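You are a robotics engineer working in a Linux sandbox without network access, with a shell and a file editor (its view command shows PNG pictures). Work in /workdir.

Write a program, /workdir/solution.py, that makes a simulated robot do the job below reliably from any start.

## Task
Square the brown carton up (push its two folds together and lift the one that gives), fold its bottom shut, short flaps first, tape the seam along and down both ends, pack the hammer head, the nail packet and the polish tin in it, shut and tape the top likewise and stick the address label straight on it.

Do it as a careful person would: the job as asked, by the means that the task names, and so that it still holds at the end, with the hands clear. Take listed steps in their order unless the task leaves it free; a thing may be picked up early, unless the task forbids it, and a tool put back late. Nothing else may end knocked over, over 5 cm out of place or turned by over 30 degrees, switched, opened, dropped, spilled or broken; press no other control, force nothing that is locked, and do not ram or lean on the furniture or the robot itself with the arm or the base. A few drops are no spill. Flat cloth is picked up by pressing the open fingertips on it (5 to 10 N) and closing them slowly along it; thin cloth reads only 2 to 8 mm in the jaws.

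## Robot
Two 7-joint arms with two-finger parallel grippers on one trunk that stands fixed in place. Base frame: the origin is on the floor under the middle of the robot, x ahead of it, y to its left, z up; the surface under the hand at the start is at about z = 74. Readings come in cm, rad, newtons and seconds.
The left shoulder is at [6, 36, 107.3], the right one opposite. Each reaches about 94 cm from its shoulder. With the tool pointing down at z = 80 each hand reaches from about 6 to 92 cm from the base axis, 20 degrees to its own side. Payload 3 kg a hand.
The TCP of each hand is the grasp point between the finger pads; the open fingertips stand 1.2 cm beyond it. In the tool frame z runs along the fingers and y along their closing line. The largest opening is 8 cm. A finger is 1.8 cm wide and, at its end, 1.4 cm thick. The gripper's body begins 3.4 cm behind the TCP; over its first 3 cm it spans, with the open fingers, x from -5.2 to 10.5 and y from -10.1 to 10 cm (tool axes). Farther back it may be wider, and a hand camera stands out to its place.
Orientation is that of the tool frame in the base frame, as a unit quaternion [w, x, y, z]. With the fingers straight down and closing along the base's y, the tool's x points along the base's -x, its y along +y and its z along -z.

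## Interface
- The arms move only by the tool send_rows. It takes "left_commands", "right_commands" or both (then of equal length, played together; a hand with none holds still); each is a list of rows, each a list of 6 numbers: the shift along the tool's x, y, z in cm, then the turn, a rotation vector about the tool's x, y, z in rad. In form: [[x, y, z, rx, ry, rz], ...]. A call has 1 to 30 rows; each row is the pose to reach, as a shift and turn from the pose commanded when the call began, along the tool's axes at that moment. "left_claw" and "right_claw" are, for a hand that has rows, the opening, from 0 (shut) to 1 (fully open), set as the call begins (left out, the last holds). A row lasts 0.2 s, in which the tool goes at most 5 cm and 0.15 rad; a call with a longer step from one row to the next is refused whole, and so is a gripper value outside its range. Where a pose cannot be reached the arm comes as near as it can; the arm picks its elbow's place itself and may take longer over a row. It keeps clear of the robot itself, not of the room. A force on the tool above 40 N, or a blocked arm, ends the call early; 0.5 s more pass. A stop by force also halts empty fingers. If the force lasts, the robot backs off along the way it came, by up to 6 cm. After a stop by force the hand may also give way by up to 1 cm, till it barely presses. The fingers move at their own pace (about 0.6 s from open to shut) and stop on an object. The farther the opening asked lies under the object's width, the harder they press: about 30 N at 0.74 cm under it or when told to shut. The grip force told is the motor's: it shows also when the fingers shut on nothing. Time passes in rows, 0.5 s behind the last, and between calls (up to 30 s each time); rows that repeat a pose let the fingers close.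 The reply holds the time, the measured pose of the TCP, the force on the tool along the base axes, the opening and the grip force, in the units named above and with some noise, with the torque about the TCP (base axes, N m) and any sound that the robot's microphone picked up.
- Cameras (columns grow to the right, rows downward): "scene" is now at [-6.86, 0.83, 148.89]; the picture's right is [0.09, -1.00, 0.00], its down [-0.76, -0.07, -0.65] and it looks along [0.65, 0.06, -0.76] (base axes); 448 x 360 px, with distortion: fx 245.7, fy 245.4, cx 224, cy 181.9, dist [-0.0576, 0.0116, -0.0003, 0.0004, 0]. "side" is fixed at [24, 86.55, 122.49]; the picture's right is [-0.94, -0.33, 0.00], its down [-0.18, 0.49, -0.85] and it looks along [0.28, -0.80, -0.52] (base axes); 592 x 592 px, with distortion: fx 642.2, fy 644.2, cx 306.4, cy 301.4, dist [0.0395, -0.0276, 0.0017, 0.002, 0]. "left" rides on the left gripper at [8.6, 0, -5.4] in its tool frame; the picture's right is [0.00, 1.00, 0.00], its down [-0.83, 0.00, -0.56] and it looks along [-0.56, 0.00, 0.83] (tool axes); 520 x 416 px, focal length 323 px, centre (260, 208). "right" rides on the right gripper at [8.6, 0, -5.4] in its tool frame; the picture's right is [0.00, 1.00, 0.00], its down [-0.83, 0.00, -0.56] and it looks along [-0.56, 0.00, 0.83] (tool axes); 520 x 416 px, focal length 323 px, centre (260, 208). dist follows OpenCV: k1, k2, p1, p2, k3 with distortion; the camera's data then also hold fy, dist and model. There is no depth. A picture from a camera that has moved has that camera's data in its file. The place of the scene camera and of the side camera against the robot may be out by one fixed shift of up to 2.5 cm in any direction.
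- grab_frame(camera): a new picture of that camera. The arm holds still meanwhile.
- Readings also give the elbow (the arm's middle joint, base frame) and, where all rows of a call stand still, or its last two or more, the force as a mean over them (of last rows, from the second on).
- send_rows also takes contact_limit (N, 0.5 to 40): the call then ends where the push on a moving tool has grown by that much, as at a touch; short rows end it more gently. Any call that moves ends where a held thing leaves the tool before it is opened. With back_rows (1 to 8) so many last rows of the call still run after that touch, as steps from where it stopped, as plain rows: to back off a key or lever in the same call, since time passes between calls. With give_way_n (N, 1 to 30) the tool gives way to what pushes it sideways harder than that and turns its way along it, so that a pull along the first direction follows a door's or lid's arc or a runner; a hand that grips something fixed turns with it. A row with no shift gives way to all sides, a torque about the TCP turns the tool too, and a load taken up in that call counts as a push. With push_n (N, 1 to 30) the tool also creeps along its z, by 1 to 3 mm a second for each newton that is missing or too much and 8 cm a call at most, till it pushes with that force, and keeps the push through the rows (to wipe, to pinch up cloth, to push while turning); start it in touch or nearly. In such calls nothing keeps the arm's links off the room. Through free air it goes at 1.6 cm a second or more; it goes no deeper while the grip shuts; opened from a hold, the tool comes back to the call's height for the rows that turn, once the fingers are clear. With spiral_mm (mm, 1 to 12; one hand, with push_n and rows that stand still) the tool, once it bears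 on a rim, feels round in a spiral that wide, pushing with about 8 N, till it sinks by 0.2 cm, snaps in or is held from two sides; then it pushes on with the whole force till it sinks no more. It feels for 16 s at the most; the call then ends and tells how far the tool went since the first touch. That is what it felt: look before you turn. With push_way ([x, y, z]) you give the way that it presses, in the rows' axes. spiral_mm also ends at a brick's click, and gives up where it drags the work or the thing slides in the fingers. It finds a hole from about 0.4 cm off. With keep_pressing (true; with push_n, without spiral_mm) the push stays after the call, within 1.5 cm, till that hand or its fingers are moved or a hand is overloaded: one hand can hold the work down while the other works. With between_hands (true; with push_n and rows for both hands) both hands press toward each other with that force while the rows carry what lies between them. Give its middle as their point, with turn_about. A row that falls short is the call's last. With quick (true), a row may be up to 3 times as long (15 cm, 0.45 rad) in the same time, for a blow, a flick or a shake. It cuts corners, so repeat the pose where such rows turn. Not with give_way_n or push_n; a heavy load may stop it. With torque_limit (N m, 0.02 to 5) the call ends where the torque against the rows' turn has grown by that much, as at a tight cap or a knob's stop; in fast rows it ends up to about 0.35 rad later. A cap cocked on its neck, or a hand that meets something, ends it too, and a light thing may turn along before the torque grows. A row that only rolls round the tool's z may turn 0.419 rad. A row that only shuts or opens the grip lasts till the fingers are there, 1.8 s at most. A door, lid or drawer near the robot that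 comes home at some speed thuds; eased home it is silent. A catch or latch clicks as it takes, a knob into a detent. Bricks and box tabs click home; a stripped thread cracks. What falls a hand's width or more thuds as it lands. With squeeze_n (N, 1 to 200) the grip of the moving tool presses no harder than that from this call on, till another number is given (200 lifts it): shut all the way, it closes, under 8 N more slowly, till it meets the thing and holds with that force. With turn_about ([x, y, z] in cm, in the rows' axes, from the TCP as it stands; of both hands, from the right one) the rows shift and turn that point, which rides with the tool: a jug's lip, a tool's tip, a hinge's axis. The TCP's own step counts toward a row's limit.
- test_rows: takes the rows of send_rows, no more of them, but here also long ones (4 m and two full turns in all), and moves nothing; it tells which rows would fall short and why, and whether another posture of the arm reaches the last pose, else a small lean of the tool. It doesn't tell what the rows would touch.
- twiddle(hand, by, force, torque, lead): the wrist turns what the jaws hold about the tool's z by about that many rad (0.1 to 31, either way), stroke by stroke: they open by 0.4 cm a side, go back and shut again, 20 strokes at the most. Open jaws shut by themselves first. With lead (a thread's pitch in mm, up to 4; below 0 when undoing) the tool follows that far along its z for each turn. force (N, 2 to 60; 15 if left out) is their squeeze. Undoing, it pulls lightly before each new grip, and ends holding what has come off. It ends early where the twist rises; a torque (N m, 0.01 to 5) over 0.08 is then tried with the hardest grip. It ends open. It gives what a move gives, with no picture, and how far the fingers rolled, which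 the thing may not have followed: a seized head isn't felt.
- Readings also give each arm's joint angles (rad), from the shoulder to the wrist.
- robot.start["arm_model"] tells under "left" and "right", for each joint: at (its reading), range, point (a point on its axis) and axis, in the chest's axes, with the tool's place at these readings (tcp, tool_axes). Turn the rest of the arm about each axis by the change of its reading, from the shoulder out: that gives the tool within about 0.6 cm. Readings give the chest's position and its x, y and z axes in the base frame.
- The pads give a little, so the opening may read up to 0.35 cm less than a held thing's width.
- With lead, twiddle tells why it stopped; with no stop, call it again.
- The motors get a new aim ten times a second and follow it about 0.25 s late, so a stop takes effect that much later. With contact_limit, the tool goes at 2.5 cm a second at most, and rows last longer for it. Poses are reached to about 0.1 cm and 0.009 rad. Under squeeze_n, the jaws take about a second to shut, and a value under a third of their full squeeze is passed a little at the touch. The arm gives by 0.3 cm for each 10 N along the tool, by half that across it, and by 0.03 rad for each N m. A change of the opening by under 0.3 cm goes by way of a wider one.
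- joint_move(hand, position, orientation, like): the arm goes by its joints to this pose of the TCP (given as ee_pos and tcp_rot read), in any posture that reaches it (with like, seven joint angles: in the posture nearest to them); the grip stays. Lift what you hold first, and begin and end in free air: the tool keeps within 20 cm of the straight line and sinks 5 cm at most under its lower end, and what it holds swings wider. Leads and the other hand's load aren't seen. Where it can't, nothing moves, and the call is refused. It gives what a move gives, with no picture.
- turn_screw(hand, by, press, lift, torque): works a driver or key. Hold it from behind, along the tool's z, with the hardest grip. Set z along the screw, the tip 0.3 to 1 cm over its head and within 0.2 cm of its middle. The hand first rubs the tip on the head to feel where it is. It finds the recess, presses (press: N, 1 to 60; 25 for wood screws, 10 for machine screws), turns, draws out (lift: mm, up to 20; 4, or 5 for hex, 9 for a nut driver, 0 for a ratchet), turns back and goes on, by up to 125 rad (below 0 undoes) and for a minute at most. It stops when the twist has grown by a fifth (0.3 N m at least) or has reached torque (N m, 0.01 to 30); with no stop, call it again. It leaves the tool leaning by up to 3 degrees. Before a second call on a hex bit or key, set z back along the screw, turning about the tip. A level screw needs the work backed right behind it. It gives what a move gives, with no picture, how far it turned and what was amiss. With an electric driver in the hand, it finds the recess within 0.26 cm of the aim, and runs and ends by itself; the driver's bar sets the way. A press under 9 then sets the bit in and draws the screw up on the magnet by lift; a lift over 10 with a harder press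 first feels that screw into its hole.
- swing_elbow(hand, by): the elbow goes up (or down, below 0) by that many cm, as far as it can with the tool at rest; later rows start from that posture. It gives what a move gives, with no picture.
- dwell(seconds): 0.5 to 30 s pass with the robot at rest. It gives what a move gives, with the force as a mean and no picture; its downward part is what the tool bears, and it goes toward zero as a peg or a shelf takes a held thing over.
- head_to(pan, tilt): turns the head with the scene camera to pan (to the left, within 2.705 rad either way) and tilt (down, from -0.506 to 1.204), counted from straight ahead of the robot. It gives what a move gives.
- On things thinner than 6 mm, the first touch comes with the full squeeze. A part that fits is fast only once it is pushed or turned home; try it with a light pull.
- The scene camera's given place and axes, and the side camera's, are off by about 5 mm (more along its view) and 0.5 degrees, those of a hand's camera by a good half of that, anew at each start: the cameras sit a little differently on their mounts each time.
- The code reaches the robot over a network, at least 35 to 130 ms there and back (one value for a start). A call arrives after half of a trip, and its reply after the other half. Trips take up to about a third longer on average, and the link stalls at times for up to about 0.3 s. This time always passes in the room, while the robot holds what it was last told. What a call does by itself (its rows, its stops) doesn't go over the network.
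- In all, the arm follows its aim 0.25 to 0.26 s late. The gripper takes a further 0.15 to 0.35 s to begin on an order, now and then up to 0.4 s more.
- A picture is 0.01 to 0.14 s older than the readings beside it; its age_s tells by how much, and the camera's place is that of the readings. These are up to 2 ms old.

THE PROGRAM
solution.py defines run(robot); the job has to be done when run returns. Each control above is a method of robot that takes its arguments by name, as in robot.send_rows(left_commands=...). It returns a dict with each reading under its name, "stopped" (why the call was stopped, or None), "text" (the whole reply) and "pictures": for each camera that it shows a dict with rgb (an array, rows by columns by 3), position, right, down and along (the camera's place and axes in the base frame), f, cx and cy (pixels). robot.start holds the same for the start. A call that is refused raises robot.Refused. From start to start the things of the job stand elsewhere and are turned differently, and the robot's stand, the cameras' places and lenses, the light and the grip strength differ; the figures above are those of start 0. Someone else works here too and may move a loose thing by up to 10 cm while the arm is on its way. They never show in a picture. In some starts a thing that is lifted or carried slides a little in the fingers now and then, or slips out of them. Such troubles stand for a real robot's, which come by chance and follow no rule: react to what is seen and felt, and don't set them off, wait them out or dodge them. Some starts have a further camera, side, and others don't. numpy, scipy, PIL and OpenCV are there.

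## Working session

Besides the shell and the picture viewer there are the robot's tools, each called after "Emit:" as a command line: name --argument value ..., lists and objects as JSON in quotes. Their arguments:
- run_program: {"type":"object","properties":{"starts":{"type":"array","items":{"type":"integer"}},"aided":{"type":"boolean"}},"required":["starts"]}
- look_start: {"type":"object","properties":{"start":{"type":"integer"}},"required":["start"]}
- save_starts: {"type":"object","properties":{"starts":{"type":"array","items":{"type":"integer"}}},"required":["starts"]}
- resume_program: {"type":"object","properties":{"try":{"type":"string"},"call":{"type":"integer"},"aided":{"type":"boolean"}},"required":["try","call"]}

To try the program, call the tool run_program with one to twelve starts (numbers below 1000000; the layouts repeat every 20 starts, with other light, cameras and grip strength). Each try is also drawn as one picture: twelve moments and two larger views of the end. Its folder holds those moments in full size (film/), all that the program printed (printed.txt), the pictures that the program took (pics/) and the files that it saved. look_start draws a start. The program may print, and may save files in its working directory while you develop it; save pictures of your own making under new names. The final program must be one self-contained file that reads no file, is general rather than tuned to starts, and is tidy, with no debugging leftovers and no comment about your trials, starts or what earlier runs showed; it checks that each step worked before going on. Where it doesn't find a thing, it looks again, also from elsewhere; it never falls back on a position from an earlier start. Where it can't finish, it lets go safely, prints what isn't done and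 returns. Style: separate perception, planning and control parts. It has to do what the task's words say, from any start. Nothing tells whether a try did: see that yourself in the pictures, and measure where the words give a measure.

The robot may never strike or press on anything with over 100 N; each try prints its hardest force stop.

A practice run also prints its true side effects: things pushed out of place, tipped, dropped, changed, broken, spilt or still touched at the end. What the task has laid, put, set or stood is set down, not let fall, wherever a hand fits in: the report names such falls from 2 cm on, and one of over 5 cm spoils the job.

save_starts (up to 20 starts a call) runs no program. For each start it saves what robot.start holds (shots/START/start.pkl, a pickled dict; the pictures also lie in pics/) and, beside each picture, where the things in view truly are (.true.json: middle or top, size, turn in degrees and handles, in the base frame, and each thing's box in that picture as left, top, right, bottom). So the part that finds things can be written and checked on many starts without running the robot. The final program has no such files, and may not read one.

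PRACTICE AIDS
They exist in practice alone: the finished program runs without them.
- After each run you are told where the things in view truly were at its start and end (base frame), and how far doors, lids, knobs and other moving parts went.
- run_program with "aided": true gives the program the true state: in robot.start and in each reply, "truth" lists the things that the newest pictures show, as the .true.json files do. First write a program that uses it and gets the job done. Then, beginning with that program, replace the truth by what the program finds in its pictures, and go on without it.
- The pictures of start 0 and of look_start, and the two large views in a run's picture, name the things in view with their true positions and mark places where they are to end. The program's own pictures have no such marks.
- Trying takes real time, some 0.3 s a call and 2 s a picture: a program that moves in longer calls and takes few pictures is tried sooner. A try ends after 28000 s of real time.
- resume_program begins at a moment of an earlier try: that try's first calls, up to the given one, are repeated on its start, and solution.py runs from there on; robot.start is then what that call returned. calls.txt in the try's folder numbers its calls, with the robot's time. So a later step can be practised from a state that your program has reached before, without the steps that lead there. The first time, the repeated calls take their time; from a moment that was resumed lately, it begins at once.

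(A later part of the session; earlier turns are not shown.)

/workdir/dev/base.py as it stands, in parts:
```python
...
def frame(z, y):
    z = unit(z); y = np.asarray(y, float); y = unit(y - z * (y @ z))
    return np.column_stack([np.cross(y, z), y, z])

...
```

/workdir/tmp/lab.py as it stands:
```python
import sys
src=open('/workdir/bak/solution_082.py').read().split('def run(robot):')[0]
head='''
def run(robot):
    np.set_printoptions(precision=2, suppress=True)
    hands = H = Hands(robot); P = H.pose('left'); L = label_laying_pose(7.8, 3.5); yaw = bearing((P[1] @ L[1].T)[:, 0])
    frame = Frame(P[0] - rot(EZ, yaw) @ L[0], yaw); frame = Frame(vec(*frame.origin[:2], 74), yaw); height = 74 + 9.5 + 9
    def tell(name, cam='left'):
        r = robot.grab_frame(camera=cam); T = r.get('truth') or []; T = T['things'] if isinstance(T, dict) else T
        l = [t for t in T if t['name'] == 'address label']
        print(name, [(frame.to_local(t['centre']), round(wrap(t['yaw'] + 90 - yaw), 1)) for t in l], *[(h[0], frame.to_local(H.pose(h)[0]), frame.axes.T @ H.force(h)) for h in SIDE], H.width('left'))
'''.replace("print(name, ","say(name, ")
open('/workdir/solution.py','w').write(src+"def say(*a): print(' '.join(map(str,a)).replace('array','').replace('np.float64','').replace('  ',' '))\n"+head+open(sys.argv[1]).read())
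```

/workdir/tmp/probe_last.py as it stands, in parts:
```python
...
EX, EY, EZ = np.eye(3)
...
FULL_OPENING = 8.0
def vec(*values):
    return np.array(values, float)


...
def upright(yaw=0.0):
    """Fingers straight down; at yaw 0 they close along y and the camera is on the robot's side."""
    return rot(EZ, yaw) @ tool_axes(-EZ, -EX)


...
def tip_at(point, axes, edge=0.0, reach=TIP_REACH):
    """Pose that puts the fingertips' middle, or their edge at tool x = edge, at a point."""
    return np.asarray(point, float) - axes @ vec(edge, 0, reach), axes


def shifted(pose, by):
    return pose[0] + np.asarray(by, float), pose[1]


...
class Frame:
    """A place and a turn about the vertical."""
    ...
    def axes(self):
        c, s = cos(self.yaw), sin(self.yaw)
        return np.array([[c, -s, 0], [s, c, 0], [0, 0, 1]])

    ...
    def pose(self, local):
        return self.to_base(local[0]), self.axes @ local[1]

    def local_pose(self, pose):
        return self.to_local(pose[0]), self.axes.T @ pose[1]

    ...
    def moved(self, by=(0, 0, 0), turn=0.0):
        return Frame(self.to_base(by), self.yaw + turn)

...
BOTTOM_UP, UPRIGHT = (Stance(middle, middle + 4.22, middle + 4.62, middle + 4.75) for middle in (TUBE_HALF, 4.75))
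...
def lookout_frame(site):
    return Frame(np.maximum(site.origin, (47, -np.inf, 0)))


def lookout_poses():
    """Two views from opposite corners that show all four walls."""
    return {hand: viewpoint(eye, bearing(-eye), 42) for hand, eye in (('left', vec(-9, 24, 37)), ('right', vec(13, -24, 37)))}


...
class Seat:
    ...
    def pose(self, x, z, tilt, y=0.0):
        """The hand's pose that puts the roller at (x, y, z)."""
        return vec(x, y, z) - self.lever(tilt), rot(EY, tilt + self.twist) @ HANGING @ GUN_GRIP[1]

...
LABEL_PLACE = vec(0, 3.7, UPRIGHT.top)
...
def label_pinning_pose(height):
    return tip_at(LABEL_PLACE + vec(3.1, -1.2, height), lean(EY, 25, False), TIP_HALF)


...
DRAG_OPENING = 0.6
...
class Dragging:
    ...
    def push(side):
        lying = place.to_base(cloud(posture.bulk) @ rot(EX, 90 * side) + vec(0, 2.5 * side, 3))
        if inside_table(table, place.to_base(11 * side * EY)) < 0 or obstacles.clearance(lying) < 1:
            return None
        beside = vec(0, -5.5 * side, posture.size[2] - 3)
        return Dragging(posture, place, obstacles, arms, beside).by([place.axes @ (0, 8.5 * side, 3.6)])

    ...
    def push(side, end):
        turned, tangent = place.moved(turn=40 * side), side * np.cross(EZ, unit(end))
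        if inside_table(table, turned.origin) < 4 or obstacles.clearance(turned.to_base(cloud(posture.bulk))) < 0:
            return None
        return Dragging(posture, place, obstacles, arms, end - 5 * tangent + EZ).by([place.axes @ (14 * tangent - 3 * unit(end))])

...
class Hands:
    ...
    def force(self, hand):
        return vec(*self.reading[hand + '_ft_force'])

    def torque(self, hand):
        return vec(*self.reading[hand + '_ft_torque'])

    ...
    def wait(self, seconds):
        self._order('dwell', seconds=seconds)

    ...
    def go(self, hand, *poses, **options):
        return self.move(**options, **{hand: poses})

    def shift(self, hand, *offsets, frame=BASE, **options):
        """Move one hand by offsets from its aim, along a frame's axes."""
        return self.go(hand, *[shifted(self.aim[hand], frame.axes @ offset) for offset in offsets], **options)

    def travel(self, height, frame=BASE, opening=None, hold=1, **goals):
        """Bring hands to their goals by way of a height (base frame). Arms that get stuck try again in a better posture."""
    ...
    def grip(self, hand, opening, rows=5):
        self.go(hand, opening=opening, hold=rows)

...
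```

```bash
cd /workdir && sed -n '/^def label_scoop/,$p' src/d_planning.py; sed -n '/^def tip_at/,/^def /p;/^def upright/,/^def /p' src/*.py
```

```text
def label_scoop():
    """In the feeder's frame: the open fingers around the label's end, and the shut ones with that end bent up."""
    along, normal = rot(EY, LABEL_PITCH) @ EX, rot(EY, LABEL_PITCH) @ EZ
    held = vec(LABEL_ON_FEEDER - 1.5, LABEL_ASIDE, FEEDER_TOP) - 2.86 * along
    return (held - 1.2 * normal + 0.65 * along, label_axes(LABEL_PITCH)), (held, label_axes(LABEL_PITCH))


def label_laying_pose(behind, above):
    """The left hand, behind and above the place of the label's far end."""
    return LABEL_PLACE + vec(4.5 - behind, LABEL_ASIDE, above), label_axes(45)


def label_pinning_pose(height):
    return tip_at(LABEL_PLACE + vec(3.1, -1.2, height), lean(EY, 25, False), TIP_HALF)


# ---- keeping clear

AMPLE_ROOM = 2.5
DRAG_OPENING = 0.6
# The hand is always rolled a little, so that one finger bears; two would jam.
DRAG_TILTS = ((7, 0, 0), (-7, 0, 0), (7, 16, 0), (-7, 30, 0), (25, 0, 0), (-25, 0, 0),
              (7, -30, 0), (40, 0, 0), (-40, 0, 0), (7, 50, 0), (-7, -50, 0))


def cloud(parts, spacing=1.4):
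    """Points that fill the upright boxes around some parts."""
    return np.vstack([box(*[np.linspace(low, high, 2 + int((high - low) / spacing))
                            for low, high in zip(part.min(axis=0), part.max(axis=0))])
                      for part in parts])


def hand_points(pose, opening):
    return pose[0] + cloud(hand_boxes(opening)) @ pose[1].T


def thinned(points):
    return np.unique(np.round(points / 0.7), axis=0) * 0.7


class Obstacles:
    """Tells how far points keep from some parts."""

    def __init__(self, parts):
        self.faces = [np.unique(ConvexHull(part).equations.round(4), axis=0) for part in parts]

    def distances(self, points):
        nearest = np.full(points.shape[:-1], np.inf)
        for faces in self.faces:
            nearest = np.minimum(nearest, (points @ faces[:, :3].T + faces[:, 3]).max(axis=-1))
        return nearest

    def clearance(self, points):
        return self.distances(points).min()


def ease(arm, frames, way, obstacles):
    """For each frame, how easy a way given in it is for an arm's joints and its wrist: 1 is ample, below 0 it is impossible."""
    room, wrists = arm.rehearse(frames, way)
    gap = np.minimum(obstacles.distances(wrists), wrists[..., 2] - TABLE_HEIGHT).min(axis=0) - Arm.WRIST_RADIUS
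    return np.minimum(room / 0.25, gap / AMPLE_ROOM)


def inside_table(table, point):
    return cv2.pointPolygonTest(table, tuple(map(float, point[:2])), True)


class Work:
    """A part of the job in its own frame: the hands' ways, the space that they and their loads pass, the carton's footprint."""

    def __init__(self, moves, loads, footprint):
        self.ways = [(hand, [lookout_poses()[hand], (vec(0, 18 * SIDE[hand], 28), upright()), shifted(way[0], 10 * EZ), *way])
                     for move in moves for hand, way in move.items()]
        points = np.vstack([hand_points(pose, 5) for move in moves for way in move.values()
                            for pose in filled_in(way, 3.0, 0.2)] + loads)
        self.space = thinned(points[(points[:, 2] < 9.5) | (points[:, 0] > 10 + 0.5 * points[:, 2])])
        self.low_space = self.space[self.space[:, 2] < 7]
        self.footprint = footprint

    def room(self, frame, obstacles, table):
        support = min(inside_table(table, corner) for corner in frame.to_base(self.footprint))
        return min(obstacles.clearance(frame.to_base(self.space)), support + 1)

    def best_frame(self, arms, obstacles, table, yaws, cost):
        """Where the work has most room on the table and in the joints, less cost(frame), and that room (1 is ample)."""
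        frames = [Frame(vec(x, y, TABLE_HEIGHT), yaw) for x in range(36, 66, 3) for y in range(-6, 22, 3) for yaw in yaws]
        for refined in (False, True):
            room = np.minimum([self.room(frame, obstacles, table) / AMPLE_ROOM for frame in frames], 1)
            frames, room = zip(*[pair for pair in zip(frames, room) if pair[1] > room.max() - 1])
            reach = np.minimum(np.min([ease(arms[hand], frames, way, obstacles) for hand, way in self.ways], axis=0), 1.5)
            k = np.argmax(np.minimum(room, reach) + 0.2 * (room + reach) - [cost(frame) for frame in frames])
            if refined:
                return frames[k], min(room[k], reach[k])
            frames = [Frame(frames[k].origin + (x, y, 0), frames[k].yaw + turn)
                      for x, y, turn in box(range(-2, 3), range(-2, 3), (-2.5, 0, 2.5))]


def squaring_work():
    """From the flat carton to its short bottom flaps."""
    lying, standing = Frame(LYING_PLACE + FLANK * EZ), Frame(STANDING_PLACE + BOTTOM_UP.middle * EZ)
    moves = [together(fold_grip(1.1), *[opening_poses(*key) for key in OPENING]),
             together(held_at(lying, standing_grip(0, 2)), held_at(standing, standing_grip(1, 1.5))),
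             together(*[held_at(Frame(STANDING_PLACE, -90), short_flap_poses(BOTTOM_UP, *key))
                        for key in ((-15, 5.5), (90, 3.3), (165, 3.2))])]
    tube = box((-TUBE_HALF, TUBE_HALF + STANDING_PLACE[0]), (-END - 3, END - 3), (0, 10))
    return Work(moves, [cloud(FLAT.parts), cloud([tube, tube * (0.8, 1, 0.5) + (0, -5, 2)])], box((-7, 11.5), (-17, 17), (0,)))


def seam_work():
    """From the long bottom flaps to the label."""
    moves, loads = [], []
    gun = (cloud(GUN.bulk) - GUN_GRIP[0]) @ GUN_GRIP[1]
    for stance in (BOTTOM_UP, UPRIGHT):
        folding = together(*[long_flap_poses(stance, *key) for key in ((-45, 6), (93, 4))])
        taping = [Seat().pose(*key) for key in taping_keys(stance)]
        folding['left'] += [long_flap_poses(stance, -10, 8)['left'], straddling_pose(stance, -10, 8), *steadying_way(stance)]
        moves += [folding, {'right': taping}]
        loads += [position + gun @ axes.T for position, axes in taping]
    overturning = ((BOTTOM_UP.middle, 0, 1.5), (17.5, 0, 0), (17.5, 0.2, 0), (17, 0.5, 0), (16, 0.8, 0), (15, 1, 0),
                   (UPRIGHT.middle, 1, 1))
    moves += [together(*[held_at(Frame(height * EZ), overturning_grip(*key)) for height, *key in overturning]),
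              together(*[splaying_poses(*key) for key in ((10, 6), (-50, 4.2), (-110, 4.2), (-155, 4.2))]),
              together(*[raising_poses(*key) for key in ((SPREAD[0], 8), (SPREAD[0], 6.4), (-50, 6), (10, 5.5))]),
              together(*[short_flap_poses(UPRIGHT, *key) for key in ((-15, 5.5), (30, 4.5), (90, 3.3), (140, 3.2))]),
              {'left': [label_laying_pose(5.9, 8), label_laying_pose(7.8, 3.5)]}]
    loads += [cloud([box((-END, END), (-FLANK - 3, FLANK + 3), (0, 3)), box((-END, END), (-FLANK - FLAP, FLANK + FLAP), (5, 9))])]
    return Work(moves, loads, box((-END, END), (-FLANK, FLANK), (0,)))


def plan_slide(start, goal, fixed, loose, table):
    """Frames that take the flat carton to a goal: straight, or by way of a place with room to turn it."""
    outline = cloud([box((-TUBE_HALF, TUBE_HALF), (y,), (1,)) for y in (-FLAT_HALF, FLAT_HALF)]
                    + [box((x,), (-FLAT_HALF, FLAT_HALF), (1,)) for x in (-TUBE_HALF, TUBE_HALF)])
    hindrances = ((10, Obstacles(fixed)), (1, Obstacles(loose)))

    def frames(stops):
        return [first.toward(second, share) for first, second in zip(stops, stops[1:])
                for share in np.linspace(0, 1, 2 + int(first.gap(second) + abs(second.yaw - first.yaw) / 3))[1:]]

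    def hardship(frame):
        cramped = sum(weight * max(0, 2 - obstacles.clearance(frame.to_base(outline))) ** 2 for weight, obstacles in hindrances)
        return 0.05 + max(0, 6 - inside_table(table, frame.origin)) ** 2 + cramped

    turning_places = [goal.origin + (x, y, 0) for x in range(-6, 9, 2) for y in range(-8, 9, 2)]
    detours = [frames([start, Frame(place, start.yaw), Frame(place, goal.yaw), goal]) for place in turning_places]
    way = min([frames([start, goal])] + detours, key=lambda way: sum(map(hardship, way)))
    return way, np.vstack([frame.to_base(cloud(FLAT.parts, 2.0)) for frame in way])


def sliding_poses(turn, height):
    """Both hands on the flat carton, placed so that they keep side by side while it turns."""
    line = BASE.moved(turn=turn / 2)
    return {hand: line.pose(tip_at((0, side * 9, height), upright(-side * 90))) for hand, side in SIDE.items()}


def grasp_width(thing):
    return thing.size[1] if thing in ITEMS else GUN_HANDLE


def grasp_opening(thing):
    return min(grasp_width(thing) + 2.4, FULL_OPENING)


def overlooking(thing, pose, height):
    """The pose from which a hand sees a thing before it goes down to a pose."""
    return pose[0] + height * EZ, pose[1] if thing in ITEMS else upright(tilt_and_yaw(pose[1])[1])


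def plan_grasps(thing, places, obstacles, arms, spare=0.0):
    """For each place of a thing, the hand and its pose (base frame) for lifting it there with room to spare (cm), or None."""
    turns, pose = range(0, 360, 30 if thing is TIN else 180), (vec(0, 0, thing.size[2] - 0.4), upright())
    if thing not in ITEMS:
        turns, pose, arms = (0,), GUN_GRIP if thing is GUN else FLIPPED_GRIP, {'right': arms['right']}
    frames, points = [place.moved(turn=turn) for place in places for turn in turns], hand_points(pose, grasp_opening(thing))
    room = np.array([obstacles.clearance(frame.to_base(points)) for frame in frames])
    options = [[] for _ in places]
    for hand, arm in arms.items():
        reach = ease(arm, frames, [shifted(pose, 16 * EZ), pose], obstacles)
        for k in np.flatnonzero((room > 0.5 + spare) & (reach > 0.35 + 0.3 * spare)):
            merit = min(room[k], 1.5) + 0.5 * min(reach[k], 2) + 0.01 * SIDE[hand] * frames[k].origin[1]
            options[k // len(turns)].append((merit, hand, frames[k].pose(pose)))
    return [max(found, key=lambda option: option[0])[1:] if found else None for found in options]


def fingertips_down(axes):
    """The pose in which the lowest part of the nearly shut fingertips is at the origin."""
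    corners = box((-TIP_HALF, TIP_HALF), (-FINGER - DRAG_OPENING / 2, FINGER + DRAG_OPENING / 2), (TIP_REACH,)) @ axes.T
    return -corners[corners[:, 2] < corners[:, 2].min() + 0.01].mean(axis=0), axes


def top_points(thing, place, obstacles):
    """Points on a thing's top, first those near its middle that leave room for the fingertips."""
    points = box((0, -0.33, 0.33), (0, -0.25, 0.25), (1,)) * thing.size if thing in ITEMS else thing.size[None] * EZ
    room = np.minimum(obstacles.distances(place.to_base(points)), 2.8)
    return points[np.argsort(0.1 * np.abs(points).sum(axis=1) - room)]


class Dragging:
    """Finds ways of moving a thing with the fingertips at points of its frame: the hand, its pose (base frame), the shift."""

    def __init__(self, thing, place, obstacles, arms, *points):
        self.thing, self.place, self.obstacles, self.arms, self.holds = thing, place, obstacles, arms, []
        for point in points:
            if len(self.holds) < 12:
                self.holds += [hold[1:] for hold in sorted(self._holds_at(point), key=lambda hold: hold[0])]

    def to_where(self, table, good):
        """A short way to a place that good(places) accepts, well away from the table's edges if that can be, or None."""
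        def inside(shift):
            return inside_table(table, self.place.origin + shift)

        body = self.place.to_base(cloud(self.thing.bulk))
        needed = min(self.obstacles.clearance(body), 1.0) - 0.05
        shifts = [distance * vec(cos(heading), sin(heading), 0)
                  for distance in (*range(3, 27, 2), 29, 33) for heading in range(0, 360, 15)]
        shifts = [shift for shift in shifts if inside(shift) > 5 and self._room(body, shift) > needed]
        shifts.sort(key=lambda shift: round(np.linalg.norm(shift) - 4 * min(inside(shift), 12)))
        places = [Frame(self.place.origin + shift, self.place.yaw) for shift in shifts]
        return self.by(itertools.compress(shifts, good(places))) if places else None

    def by(self, shifts):
        """The way for the first of some shifts that a hand can make, or None."""
        for shift, (hand, pose, room) in itertools.product(shifts, self.holds):
            if (self._room(hand_points(pose, DRAG_OPENING), shift) > room - 0.05
                    and ease(self.arms[hand], [BASE], [pose, shifted(pose, shift)], self.obstacles)[0] > 0.35):
                return hand, pose, shift
        return None

    def _holds_at(self, point):
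        """The ways of putting the fingertips at a point, each as its awkwardness, the hand, its pose and its room."""
        frames = [self.place.moved(point, turn) for turn in range(0, 360, 30)]
        itself = Obstacles(self.place.place(self.thing.bulk))
        for hand, tilt in itertools.product(self.arms, DRAG_TILTS):
            pose = fingertips_down(rot(tilt, 1.0) @ upright())
            for frame, easy in zip(frames, ease(self.arms[hand], frames, [shifted(pose, 14 * EZ), pose], self.obstacles)):
                points = hand_points(frame.pose(pose), DRAG_OPENING)
                needed = np.interp(np.linalg.norm(points - frame.origin, axis=1), (3, 6), (-0.3, 1.0))
                room = min(self.obstacles.clearance(points), points[:, 2].min() - TABLE_HEIGHT, 0.75)
                if easy > 0.35 and room > 0.35 and np.all(itself.distances(points) > needed):
                    facing = (self.thing is GUN) * 2 * cos(frame.yaw - self.place.yaw)
                    yield np.linalg.norm(tilt) / 30 - min(easy, 2) - 10 * room + facing, hand, frame.pose(pose), room

    def _room(self, points, shift):
        shares = np.linspace(0, 1, 2 + int(np.linalg.norm(shift) / 2))
        return min(self.obstacles.clearance(points + share * shift) for share in shares)


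def plan_freeing(posture, place, obstacles, table, arms):
    """A drag that takes a dropped gun to where a hand can lift it or else out into the open. None if there is no such drag."""
    def room(frame):
        return min(obstacles.clearance(frame.to_base(body)), inside_table(table, frame.origin) - 5)

    body, dragging = cloud(posture.bulk, 2.5), Dragging(posture, place, obstacles, arms, posture.size[2] * EZ)
    wishes = [lambda places: plan_grasps(posture, places, obstacles, arms, 0.9)] if posture in FLAT_POSTURES else []
    wishes += [lambda places, wanted=wanted: [room(frame) > wanted for frame in places]
               for wanted in (8, 5, 2) if room(place) < wanted - 1.5]
    return next(filter(None, (dragging.to_where(table, wish) for wish in wishes)), None)


def plan_toppling(posture, place, obstacles, table, arms):
    """A rising push against the tape that tips the gun off its edge, onto its plate if there is room on that side. Or None."""
    def push(side):
        lying = place.to_base(cloud(posture.bulk) @ rot(EX, 90 * side) + vec(0, 2.5 * side, 3))
        if inside_table(table, place.to_base(11 * side * EY)) < 0 or obstacles.clearance(lying) < 1:
            return None
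        beside = vec(0, -5.5 * side, posture.size[2] - 3)
        return Dragging(posture, place, obstacles, arms, beside).by([place.axes @ (0, 8.5 * side, 3.6)])

    to_plate = np.sign(posture.others[0][:, 1].mean())
    return push(to_plate) or push(-to_plate)


def plan_turning(posture, place, obstacles, table, arms):
    """A push against the handle or the nose that turns a gun which lies flat, if possible toward an easier grasp. Or None."""
    def push(side, end):
        turned, tangent = place.moved(turn=40 * side), side * np.cross(EZ, unit(end))
        if inside_table(table, turned.origin) < 4 or obstacles.clearance(turned.to_base(cloud(posture.bulk))) < 0:
            return None
        return Dragging(posture, place, obstacles, arms, end - 5 * tangent + EZ).by([place.axes @ (14 * tangent - 3 * unit(end))])

    ends = [part.mean(axis=0) * (1, 1, 0) + x * EX for part, x in ((posture.parts[0], -4), (posture.others[-1], 1.5))]
    easier = -np.sign(wrist_turn('right', place.pose(FLIPPED_GRIP)))
    return next(filter(None, (push(side, end) for side in (easier, -easier) for end in ends)), None)


def laying_way():
    """In the frame where the gun is to lie: the hand that it hangs from sets its nose on the table and lays it on its plate."""
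    return [(vec(14.7 - 4 * cos(pitch), GUN_GRIP[0][1], 0) + rot(EY, pitch) @ vec(-23.5, 0, 3.1) + 4.5 * sin(pitch) * EZ,
             lean(EX, np.interp(pitch, (0, 50), (20, 50)), True)) for pitch in range(80, -1, -8)]


def plan_laying(near, obstacles, table, arms):
    """A frame near another, where the right hand can lay the hanging gun down and take it up again, or None."""
    way, body = laying_way(), cloud(GUN.bulk, 2.5)
    space = thinned(np.vstack([1.2 * body, *[hand_points(pose, 4) for pose in way[::5]]]))
    frames = [near.moved((x, y, 0), turn) for x, y, turn in box(range(-16, 17, 4), range(-16, 17, 4), range(-180, 180, 30))]
    frames = [frame for frame in frames
              if inside_table(table, frame.origin) > 9 and inside_table(table, frame.to_base(ROLLER)) > 6
              and obstacles.clearance(frame.to_base(space)) > 1.5]
    if frames:
        graspable = np.array([grasp is not None for grasp in plan_grasps(GUN, frames, obstacles, arms, 0.9)])
        reachable = ease(arms['right'], frames, [shifted(way[0], 18 * EZ), *way], obstacles) > 0.8
        frames = list(itertools.compress(frames, graspable & reachable))
    return min(frames, key=lambda frame: frame.gap(near) + 0.1 * abs(frame.yaw - near.yaw), default=None)
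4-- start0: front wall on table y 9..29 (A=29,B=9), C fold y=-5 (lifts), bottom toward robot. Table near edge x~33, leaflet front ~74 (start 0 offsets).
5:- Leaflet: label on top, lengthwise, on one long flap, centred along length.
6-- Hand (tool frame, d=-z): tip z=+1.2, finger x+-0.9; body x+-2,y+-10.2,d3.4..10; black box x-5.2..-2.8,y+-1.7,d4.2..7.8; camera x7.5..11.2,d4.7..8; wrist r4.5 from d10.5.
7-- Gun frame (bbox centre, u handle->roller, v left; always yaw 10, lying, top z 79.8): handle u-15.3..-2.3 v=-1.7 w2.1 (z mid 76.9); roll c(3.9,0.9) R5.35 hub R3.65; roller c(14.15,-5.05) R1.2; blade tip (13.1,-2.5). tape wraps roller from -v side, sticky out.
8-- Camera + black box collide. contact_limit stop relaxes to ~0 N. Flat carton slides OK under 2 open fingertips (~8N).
--
def upright(yaw=0.0):
    """Fingers straight down; at yaw 0 they close along y and the camera is on the robot's side."""
    return rot(EZ, yaw) @ tool_axes(-EZ, -EX)


def lean(toward, degrees, camera_ahead):
def tip_at(point, axes, edge=0.0, reach=TIP_REACH):
    """Pose that puts the fingertips' middle, or their edge at tool x = edge, at a point."""
    return np.asarray(point, float) - axes @ vec(edge, 0, reach), axes


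def shifted(pose, by):
```

```bash
cd /workdir && sed -n 372,410p runs/082_start252/calls.txt | cut -c1-260; cat > tmp/l1.txt <<'E'
    hands.travel(height, frame, DRAG_OPENING, right=shifted(label_pinning_pose(5), (0, -2, 0)))
    hands.go('right', label_pinning_pose(0.8), frame=frame, step=1.5)
    hands.push(6, keep=True, right=[])
    hands.grip('left', 1.6, 4)
    hands.shift('left', (-1, 0.5, 0), (-2.5, 1.5, 0), (-4, 4, 1), frame=frame, step=0.4)
    hands.shift('right', 4 * EZ, step=1.5); tell('unpinned'); tell('', 'right')
    hands.travel(height, lookout_frame(frame), FULL_OPENING, left=lookout_poses()['left']); tell('away')
    for x in (3.3, 1.1, -1.1, -3.3):
        hands.travel(frame.origin[2] + UPRIGHT.top + 5, frame, 1.6, right=tip_at(LABEL_PLACE + vec(x, 0, 0.6), upright()))
        hands.push(6, right=[])
    tell(x, 'right')
E
python tmp/lab.py tmp/l1.txt
```

```text
372 1026.0 s send_rows
373 1026.1 s grab_frame
374 1026.2 s grab_frame
375 1030.6 s send_rows
376 1030.7 s grab_frame
377 1034.8 s send_rows
378 1036.8 s send_rows
379 1039.3 s send_rows
380 1044.9 s send_rows
381 1047.3 s send_rows
382 1050.9 s send_rows
383 1051.0 s grab_frame
384 1053.2 s send_rows
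385 1054.8 s send_rows
386 1056.4 s send_rows
387 1058.2 s send_rows
388 1062.3 s send_rows
389 1063.7 s send_rows
390 1065.0 s send_rows
391 1069.8 s send_rows
392 1073.2 s send_rows
393 1074.8 s send_rows
394 1076.6 s send_rows
395 1078.2 s send_rows
396 1080.0 s send_rows
397 1081.7 s send_rows
398 1083.5 s send_rows
399 1085.0 s send_rows
400 1089.7 s send_rows
401 1089.8 s grab_frame
402 1089.9 s grab_frame
403 1092.3 s send_rows
404 1094.1 s send_rows
405 1094.2 s grab_frame
406 1094.3 s grab_frame
407 1100.6 s send_rows
408 1100.7 s grab_frame
409 1105.9 s send_rows
410 1106.0 s grab_frame
```

Emit:
resume_program --try "082_start252" --call 382 --aided true

```text
start 252: the program ran to its end; ended at 1086 s after 20 calls; force stops 0; side effects: order label is still touched; picture: runs/084_start252/film.png
truly, at the start (base frame, cm): brown carton middle [38.1, 10.9, 74.2], turned -68.0 degrees; hammer head middle [29.8, 37.6, 75.5], turned -22.0 degrees; brown carton inside top [34.5, 9.4, 81.3], turned -68.0 degrees; nail packet middle [40.5, 38.9, 75.4], turned -82.0 degrees; polish tin middle [42.2, -39.0, 75.6], turned -160.0 degrees; address label middle [47.5, 32.0, 81.5], turned -87.0 degrees; leaflet middle [75.1, -0.9, 87.3], turned -90.0 degrees; label feeder middle [51.3, 32.2, 77.7], turned -87.0 degrees; brown carton back top flap middle [50.9, 1.0, 75.1], turned to 0.0 degrees (shut 90.0, open 0.0); brown carton back wall middle [43.4, -2.1, 75.1], turned to 178.0 degrees (shut 90.0, open 0.0); red tape gun middle [47.4, -21.6, 76.9], turned 10.0 degrees; brown carton back bottom flap middle [35.8, -5.1, 75.1], turned to 0.0 degrees (shut 90.0, open 0.0); brown carton front top flap middle [45.7, 13.9, 74.2], turned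 to 0.0 degrees (shut 90.0, open 0.0); brown carton left top flap middle [44.2, 16.6, 74.8], turned to 0.0 degrees (shut 90.0, open 0.0); brown carton left wall middle [37.0, 13.7, 74.8], turned to 2.0 degrees (shut 90.0, open 0.0); brown carton front bottom flap middle [30.6, 7.9, 74.2], turned to 0.0 degrees (shut 90.0, open 0.0)
truly, at the end (base frame, cm): brown carton middle [46.2, 2.8, 78.7], turned -167.0 degrees; address label middle [43.4, 13.5, 83.5], turned -80.0 degrees; brown carton back top flap middle [43.1, 13.2, 83.3], turned to 90.3 degrees (shut 90.0, open 0.0); brown carton right top flap middle [37.8, 8.4, 82.9], turned to 89.9 degrees (shut 90.0, open 0.0); brown carton back wall middle [42.3, 16.7, 78.7], turned to 92.6 degrees (shut 90.0, open 0.0); brown carton front top flap middle [45.3, 6.3, 83.3], turned to 90.2 degrees (shut 90.0, open 0.0); brown carton right wall middle [34.3, 7.5, 78.7], turned to 87.4 degrees (shut 90.0, open 0.0); brown carton left top flap middle [50.7, 11.1, 82.9], turned to 89.9 degrees (shut 90.0, open 0.0); brown carton left wall middle [54.2, 12.1, 78.7], turned to 87.4 degrees (shut 90.0, open 0.0); label feeder middle [51.3, 32.2, 77.7], turned -87.0 degrees; red tape gun middle [49.7, -21.6, 76.9], turned 24.0 degrees; leaflet middle [75.1, -0.9, 87.3], turned -90.0 degrees
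truly, parts that move: brown carton back top flap turns from 90 (shut) to 0 (open) degrees: 0 at the start, 0 to 90.3 on the way, 90.3 at the end; brown carton back wall turns from 90 (shut) to 0 (open) degrees: 178 at the start, 92.6 to 178 on the way, 92.6 at the end; brown carton back bottom flap turns from 90 (shut) to 0 (open) degrees: 0 at the start, 0 to 90 on the way, 90 at the end; brown carton front top flap turns from 90 (shut) to 0 (open) degrees: 0 at the start, 0 to 90.2 on the way, 90.2 at the end; brown carton left top flap turns from 90 (shut) to 0 (open) degrees: 0 at the start, 0 to 90 on the way, 89.9 at the end; brown carton left wall turns from 90 (shut) to 0 (open) degrees: 2 at the start, 2 to 87.4 on the way, 87.4 at the end; brown carton front bottom flap turns from 90 (shut) to 0 (open) degrees: 0 at the start, 0 to 0 on the way, 0 at the end; brown carton right top flap turns from 90 (shut) to 0 (open) degrees: 90 at the start, 89.9 to 90 on the way, 89.9 at the end
unpinned [(([-0.05, 3.85, 9.5 ]), (-3.0))] ('l', ([-7.37, 8.75, 13.99]), ([0.01, 0.92, 0.1 ])) ('r', ([ 2.97, 2.71, 14.78]), ([ 0.1 , -0.02, -0.1 ])) 1.67
 [(([-0.05, 3.85, 9.5 ]), (-3.0))] ('l', ([-7.37, 8.75, 13.99]), ([0.01, 0.92, 0.1 ])) ('r', ([ 2.97, 2.71, 14.78]), ([ 0.1 , -0.02, -0.1 ])) 1.67
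away [(([-0.05, 3.85, 9.5 ]), (-3.0))] ('l', ([ 0.47, 15.7 , 33.1 ]), ([0.46, 0.2 , 0.8 ])) ('r', ([ 2.96, 2.73, 14.78]), ([0.19, 0.37, 0. ])) 7.99
-3.3 [(([-0.05, 3.85, 9.5 ]), (-3.0))] ('l', ([ 0.47, 15.68, 33.08]), ([-0.27, 0.16, 0.6 ])) ('r', ([-3.31, 3.72, 10.73]), ([-1.87, -2.75, 6.7 ])) 7.99
```

```bash
cd /workdir && cat > tmp/l2.txt <<'E'
    tell('opened'); tell('', 'right')
    hands.shift('left', (-1, 0.5, 0), (-2.5, 1.5, 0), (-4, 4, 1), frame=frame, step=0.4); tell('withdrawn')
    hands.shift('right', 4 * EZ, step=1.5); tell('unpinned'); tell('', 'right')
E
python tmp/lab.py tmp/l2.txt
```

```text
(no output)
```

Emit:
resume_program --try "082_start252" --call 387 --aided true

```text
start 252: the program ran to its end; ended at 1064 s after 7 calls; force stops 0; side effects: none; picture: runs/085_start252/film.png
truly, at the start (base frame, cm): brown carton middle [38.1, 10.9, 74.2], turned -68.0 degrees; hammer head middle [29.8, 37.6, 75.5], turned -22.0 degrees; brown carton inside top [34.5, 9.4, 81.3], turned -68.0 degrees; nail packet middle [40.5, 38.9, 75.4], turned -82.0 degrees; polish tin middle [42.2, -39.0, 75.6], turned -160.0 degrees; address label middle [47.5, 32.0, 81.5], turned -87.0 degrees; leaflet middle [75.1, -0.9, 87.3], turned -90.0 degrees; label feeder middle [51.3, 32.2, 77.7], turned -87.0 degrees; brown carton back top flap middle [50.9, 1.0, 75.1], turned to 0.0 degrees (shut 90.0, open 0.0); brown carton back wall middle [43.4, -2.1, 75.1], turned to 178.0 degrees (shut 90.0, open 0.0); red tape gun middle [47.4, -21.6, 76.9], turned 10.0 degrees; brown carton back bottom flap middle [35.8, -5.1, 75.1], turned to 0.0 degrees (shut 90.0, open 0.0); brown carton front top flap middle [45.7, 13.9, 74.2], turned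 to 0.0 degrees (shut 90.0, open 0.0); brown carton left top flap middle [44.2, 16.6, 74.8], turned to 0.0 degrees (shut 90.0, open 0.0); brown carton left wall middle [37.0, 13.7, 74.8], turned to 2.0 degrees (shut 90.0, open 0.0); brown carton front bottom flap middle [30.6, 7.9, 74.2], turned to 0.0 degrees (shut 90.0, open 0.0)
truly, at the end (base frame, cm): brown carton middle [46.2, 2.8, 78.7], turned -167.0 degrees; address label middle [43.5, 13.6, 83.5], turned -85.0 degrees; brown carton back top flap middle [43.1, 13.2, 83.3], turned to 90.3 degrees (shut 90.0, open 0.0); brown carton left top flap middle [50.7, 11.1, 82.9], turned to 89.9 degrees (shut 90.0, open 0.0); brown carton front top flap middle [45.3, 6.3, 83.3], turned to 90.2 degrees (shut 90.0, open 0.0); brown carton right top flap middle [37.8, 8.4, 82.9], turned to 89.9 degrees (shut 90.0, open 0.0); brown carton back wall middle [42.3, 16.7, 78.7], turned to 92.6 degrees (shut 90.0, open 0.0); brown carton left wall middle [54.2, 12.1, 78.7], turned to 87.4 degrees (shut 90.0, open 0.0); brown carton right wall middle [34.3, 7.4, 78.7], turned to 87.4 degrees (shut 90.0, open 0.0); brown carton back bottom flap middle [43.1, 13.2, 74.2], turned to 90.0 degrees (shut 90.0, open 0.0); brown carton right bottom flap middle [37.8, 8.4, 74.5], turned to 89.7 degrees (shut 90.0, open 0.0); label feeder middle [51.3, 32.2, 77.7], turned -87.0 degrees; leaflet middle [75.1, -0.9, 87.3], turned -90.0 degrees; red tape gun middle [49.7, -21.6, 76.9], turned 24.0 degrees
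truly, parts that move: brown carton back top flap turns from 90 (shut) to 0 (open) degrees: 0 at the start, 0 to 90.3 on the way, 90.3 at the end; brown carton back wall turns from 90 (shut) to 0 (open) degrees: 178 at the start, 92.6 to 178 on the way, 92.6 at the end; brown carton back bottom flap turns from 90 (shut) to 0 (open) degrees: 0 at the start, 0 to 90 on the way, 90 at the end; brown carton front top flap turns from 90 (shut) to 0 (open) degrees: 0 at the start, 0 to 90.2 on the way, 90.2 at the end; brown carton left top flap turns from 90 (shut) to 0 (open) degrees: 0 at the start, 0 to 90 on the way, 89.9 at the end; brown carton left wall turns from 90 (shut) to 0 (open) degrees: 2 at the start, 2 to 87.4 on the way, 87.4 at the end; brown carton front bottom flap turns from 90 (shut) to 0 (open) degrees: 0 at the start, 0 to 0 on the way, 0 at the end; brown carton right top flap turns from 90 (shut) to 0 (open) degrees: 90 at the start, 89.9 to 90 on the way, 89.9 at the end
opened [(([ 0.57, 3.82, 10.8 ]), (-8.1))] ('l', ([-3.3 , 4.9 , 13.06]), ([ 0.1 , -0.43, 0.3 ])) ('r', ([ 2.91, 3.03, 11.02]), ([-1.06, 1.17, 6. ])) 1.63
 [(([ 0.57, 3.82, 10.8 ]), (-8.1))] ('l', ([-3.3 , 4.9 , 13.06]), ([ 0.1 , -0.43, 0.3 ])) ('r', ([ 2.91, 3.03, 11.02]), ([-1.06, 1.17, 6. ])) 1.63
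withdrawn [(([0.08, 3.93, 9.8 ]), (-8.1))] ('l', ([-7.33, 8.75, 14.04]), ([-0.1 , 0.43, -0.5 ])) ('r', ([ 2.91, 3. , 11.02]), ([-1.26, 1.22, 4.5 ])) 1.63
unpinned [(([0.08, 3.93, 9.5 ]), (-8.1))] ('l', ([-7.32, 8.75, 14.04]), ([-0.65, -0.16, 0.6 ])) ('r', ([ 2.96, 2.89, 14.81]), ([ 0.56, -0.23, 0.6 ])) 1.63
 [(([0.08, 3.93, 9.5 ]), (-8.1))] ('l', ([-7.32, 8.75, 14.04]), ([-0.65, -0.16, 0.6 ])) ('r', ([ 2.96, 2.89, 14.81]), ([ 0.56, -0.23, 0.6 ])) 1.63
```

```bash
cd /workdir && cat > tmp/l2.txt <<'E'
    tell('now'); tell('', 'right')
    hands.grip('left', 1.6, 4); tell('opened')
E
python tmp/lab.py tmp/l2.txt
```

```text
(no output)
```

Emit:
resume_program --try "082_start252" --call 386 --aided true

```text
start 252: the program ran to its end; ended at 1059 s after 4 calls; force stops 0; side effects: order label is still touched; picture: runs/086_start252/film.png
truly, at the start (base frame, cm): brown carton middle [38.1, 10.9, 74.2], turned -68.0 degrees; hammer head middle [29.8, 37.6, 75.5], turned -22.0 degrees; brown carton inside top [34.5, 9.4, 81.3], turned -68.0 degrees; nail packet middle [40.5, 38.9, 75.4], turned -82.0 degrees; polish tin middle [42.2, -39.0, 75.6], turned -160.0 degrees; address label middle [47.5, 32.0, 81.5], turned -87.0 degrees; leaflet middle [75.1, -0.9, 87.3], turned -90.0 degrees; label feeder middle [51.3, 32.2, 77.7], turned -87.0 degrees; brown carton back top flap middle [50.9, 1.0, 75.1], turned to 0.0 degrees (shut 90.0, open 0.0); brown carton back wall middle [43.4, -2.1, 75.1], turned to 178.0 degrees (shut 90.0, open 0.0); red tape gun middle [47.4, -21.6, 76.9], turned 10.0 degrees; brown carton back bottom flap middle [35.8, -5.1, 75.1], turned to 0.0 degrees (shut 90.0, open 0.0); brown carton front top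 flap middle [45.7, 13.9, 74.2], turned to 0.0 degrees (shut 90.0, open 0.0); brown carton left top flap middle [44.2, 16.6, 74.8], turned to 0.0 degrees (shut 90.0, open 0.0); brown carton left wall middle [37.0, 13.7, 74.8], turned to 2.0 degrees (shut 90.0, open 0.0); brown carton front bottom flap middle [30.6, 7.9, 74.2], turned to 0.0 degrees (shut 90.0, open 0.0)
truly, at the end (base frame, cm): brown carton middle [46.2, 2.8, 78.7], turned -167.0 degrees; address label middle [43.9, 13.6, 84.8], turned -82.0 degrees; brown carton back top flap middle [43.1, 13.2, 83.3], turned to 90.3 degrees (shut 90.0, open 0.0); brown carton left top flap middle [50.7, 11.1, 82.9], turned to 89.9 degrees (shut 90.0, open 0.0); brown carton right top flap middle [37.8, 8.4, 82.9], turned to 89.9 degrees (shut 90.0, open 0.0); brown carton front top flap middle [45.3, 6.3, 83.3], turned to 90.2 degrees (shut 90.0, open 0.0); brown carton back wall middle [42.3, 16.7, 78.7], turned to 92.6 degrees (shut 90.0, open 0.0); brown carton left wall middle [54.2, 12.1, 78.7], turned to 87.4 degrees (shut 90.0, open 0.0); brown carton right wall middle [34.3, 7.4, 78.7], turned to 87.4 degrees (shut 90.0, open 0.0); label feeder middle [51.3, 32.2, 77.7], turned -87.0 degrees; leaflet middle [75.1, -0.9, 87.3], turned -90.0 degrees; red tape gun middle [49.7, -21.6, 76.9], turned 24.0 degrees
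truly, parts that move: brown carton back top flap turns from 90 (shut) to 0 (open) degrees: 0 at the start, 0 to 90.3 on the way, 90.3 at the end; brown carton back wall turns from 90 (shut) to 0 (open) degrees: 178 at the start, 92.6 to 178 on the way, 92.6 at the end; brown carton back bottom flap turns from 90 (shut) to 0 (open) degrees: 0 at the start, 0 to 0 on the way, 0 at the end; brown carton front top flap turns from 90 (shut) to 0 (open) degrees: 0 at the start, 0 to 90.2 on the way, 90.2 at the end; brown carton left top flap turns from 90 (shut) to 0 (open) degrees: 0 at the start, 0 to 90 on the way, 89.9 at the end; brown carton left wall turns from 90 (shut) to 0 (open) degrees: 2 at the start, 2 to 87.4 on the way, 87.4 at the end; brown carton front bottom flap turns from 90 (shut) to 0 (open) degrees: 0 at the start, 0 to 0 on the way, 0 at the end; brown carton right top flap turns from 90 (shut) to 0 (open) degrees: 90 at the start, 89.9 to 90 on the way, 89.9 at the end
now [(([ 0.53, 3.72, 11.2 ]), (-1.1))] ('l', ([-3.3 , 4.9 , 13.05]), ([ 0.4, -0.5, -0.4])) ('r', ([ 2.86, 3.01, 11.12]), ([-1.3 , -0.73, 4.7 ])) 0.03
 [(([ 0.53, 3.72, 11.2 ]), (-1.1))] ('l', ([-3.3 , 4.9 , 13.05]), ([ 0.4, -0.5, -0.4])) ('r', ([ 2.86, 3.01, 11.12]), ([-1.3 , -0.73, 4.7 ])) 0.03
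opened [(([ 0.46, 3.84, 10.8 ]), (-5.1))] ('l', ([-3.31, 4.9 , 13.06]), ([ 0.34, -0.29, 0.2 ])) ('r', ([ 2.88, 3. , 11. ]), ([-1.76, 0.82, 6.7 ])) 1.64
```

```bash
cd /workdir && cat > tmp/l2.txt <<'E'
    hands.shift('left', (0.3, 0, -0.1), frame=frame, step=0.1, hold=4)
    tell('slack'); print(H.reading['text'][-300:])
    hands.grip('left', 1.6, 4); tell('opened')
    hands.shift('left', (-1, 0.5, 0), (-2.5, 1.5, 0), (-4, 4, 1), frame=frame, step=0.4); tell('withdrawn')
E
python tmp/lab.py tmp/l2.txt
```

```text
(no output)
```

Emit:
resume_program --try "082_start252" --call 386 --aided true

```text
start 252: the program ran to its end; ended at 1066 s after 6 calls; force stops 0; side effects: order label is still touched; picture: runs/087_start252/film.png
truly, at the start (base frame, cm): brown carton middle [38.1, 10.9, 74.2], turned -68.0 degrees; hammer head middle [29.8, 37.6, 75.5], turned -22.0 degrees; brown carton inside top [34.5, 9.4, 81.3], turned -68.0 degrees; nail packet middle [40.5, 38.9, 75.4], turned -82.0 degrees; polish tin middle [42.2, -39.0, 75.6], turned -160.0 degrees; address label middle [47.5, 32.0, 81.5], turned -87.0 degrees; leaflet middle [75.1, -0.9, 87.3], turned -90.0 degrees; label feeder middle [51.3, 32.2, 77.7], turned -87.0 degrees; brown carton back top flap middle [50.9, 1.0, 75.1], turned to 0.0 degrees (shut 90.0, open 0.0); brown carton back wall middle [43.4, -2.1, 75.1], turned to 178.0 degrees (shut 90.0, open 0.0); red tape gun middle [47.4, -21.6, 76.9], turned 10.0 degrees; brown carton back bottom flap middle [35.8, -5.1, 75.1], turned to 0.0 degrees (shut 90.0, open 0.0); brown carton front top flap middle [45.7, 13.9, 74.2], turned to 0.0 degrees (shut 90.0, open 0.0); brown carton left top flap middle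 [44.2, 16.6, 74.8], turned to 0.0 degrees (shut 90.0, open 0.0); brown carton left wall middle [37.0, 13.7, 74.8], turned to 2.0 degrees (shut 90.0, open 0.0); brown carton front bottom flap middle [30.6, 7.9, 74.2], turned to 0.0 degrees (shut 90.0, open 0.0)
truly, at the end (base frame, cm): brown carton middle [46.2, 2.8, 78.7], turned -167.0 degrees; address label middle [43.5, 13.4, 83.7], turned -79.0 degrees; brown carton back top flap middle [43.1, 13.2, 83.3], turned to 90.3 degrees (shut 90.0, open 0.0); brown carton left top flap middle [50.7, 11.1, 82.9], turned to 89.9 degrees (shut 90.0, open 0.0); brown carton front top flap middle [45.3, 6.3, 83.3], turned to 90.2 degrees (shut 90.0, open 0.0); brown carton back wall middle [42.3, 16.7, 78.7], turned to 92.6 degrees (shut 90.0, open 0.0); brown carton left wall middle [54.2, 12.1, 78.7], turned to 87.4 degrees (shut 90.0, open 0.0); brown carton right top flap middle [37.8, 8.4, 82.9], turned to 89.9 degrees (shut 90.0, open 0.0); brown carton back bottom flap middle [43.1, 13.2, 74.2], turned to 90.0 degrees (shut 90.0, open 0.0); brown carton right wall middle [34.3, 7.5, 78.7], turned to 87.4 degrees (shut 90.0, open 0.0); brown carton right bottom flap middle [37.8, 8.4, 74.5], turned to 89.7 degrees (shut 90.0, open 0.0); label feeder middle [51.3, 32.2, 77.7], turned -87.0 degrees; leaflet middle [75.1, -0.9, 87.3], turned -90.0 degrees; red tape gun middle [49.7, -21.6, 76.9], turned 24.0 degrees
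truly, parts that move: brown carton back top flap turns from 90 (shut) to 0 (open) degrees: 0 at the start, 0 to 90.3 on the way, 90.3 at the end; brown carton back wall turns from 90 (shut) to 0 (open) degrees: 178 at the start, 92.6 to 178 on the way, 92.6 at the end; brown carton back bottom flap turns from 90 (shut) to 0 (open) degrees: 0 at the start, 0 to 90 on the way, 90 at the end; brown carton front top flap turns from 90 (shut) to 0 (open) degrees: 0 at the start, 0 to 90.2 on the way, 90.2 at the end; brown carton left top flap turns from 90 (shut) to 0 (open) degrees: 0 at the start, 0 to 90 on the way, 89.9 at the end; brown carton left wall turns from 90 (shut) to 0 (open) degrees: 2 at the start, 2 to 87.4 on the way, 87.4 at the end; brown carton front bottom flap turns from 90 (shut) to 0 (open) degrees: 0 at the start, 0 to 0 on the way, 0 at the end; brown carton right top flap turns from 90 (shut) to 0 (open) degrees: 90 at the start, 89.9 to 90 on the way, 89.9 at the end
slack [(([ 0.63, 3.7 , 11.2 ]), (-1.1))] ('l', ([-3.26, 4.91, 12.97]), ([-3.95, 1.12, 0.7 ])) ('r', ([ 2.96, 2.98, 11.04]), ([ 0.94, -1.25, 5.2 ])) 0.03
nt angles: [0.489, 0.553, 0.38, 2.037, 0.463, 0.38, -1.419]
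right_elbow: [24.92, -22.49, 129.94]
left joints allow a turn about the tool's z of: [2.793, -2.793]
chest position: [-0.02, 0.01, 107.29]
chest axes: [[1.0, 0.0, 0.0002], [0.0, 1.0, 0.0], [-0.0002, 0.0, 1.0]]
head pan, tilt: [0.038, 0.974]
opened [(([ 0.53, 3.72, 10.8 ]), (-2.1))] ('l', ([-3.27, 4.9 , 12.98]), ([ 0.1 , -0.02, -0.1 ])) ('r', ([ 2.94, 2.96, 10.99]), ([-0.22, -0.05, 5.8 ])) 1.64
withdrawn [(([0.02, 3.74, 9.7 ]), (-2.1))] ('l', ([-7.1 , 8.88, 13.9 ]), ([0.34, 0.13, 0.4 ])) ('r', ([ 2.94, 2.96, 10.99]), ([-0.41, -0.01, 6.9 ])) 1.64
```

```bash
cd /workdir && python - <<'E'
s=open('tmp/lab.py').read()
s=s.replace("frame.axes.T @ H.force(h))","frame.axes.T @ H.force(h), frame.axes.T @ H.torque(h))")
open('tmp/lab.py','w').write(s)
E
cat > tmp/l2.txt <<'E'
    tell('now'); hands.wait(2); tell('waited'); r = robot.grab_frame(camera='right')
    T = r['truth']; T = T['things'] if isinstance(T, dict) else T
    print([t for t in T if 'label' in t['name']][0])
    hands.grip('left', 0.5, 4); hands.wait(1); tell('opened a bit')
    hands.grip('left', 1.6, 4); hands.wait(1); tell('opened'); robot.grab_frame(camera='right')
    hands.shift('left', (-1, 0.5, 0), (-2.5, 1.5, 0), (-4, 4, 1), frame=frame, step=0.4); hands.wait(1); tell('withdrawn')
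    p = frame.local_pose(hands.aim['right']); c = Frame(LABEL_PLACE + vec(3.1, -1.2, 0))
    hands.push(6, frame=frame, right=[c.moved(turn=12).pose(c.local_pose(p))]); tell('twisted')
E
python tmp/lab.py tmp/l2.txt
```

```text
(no output)
```

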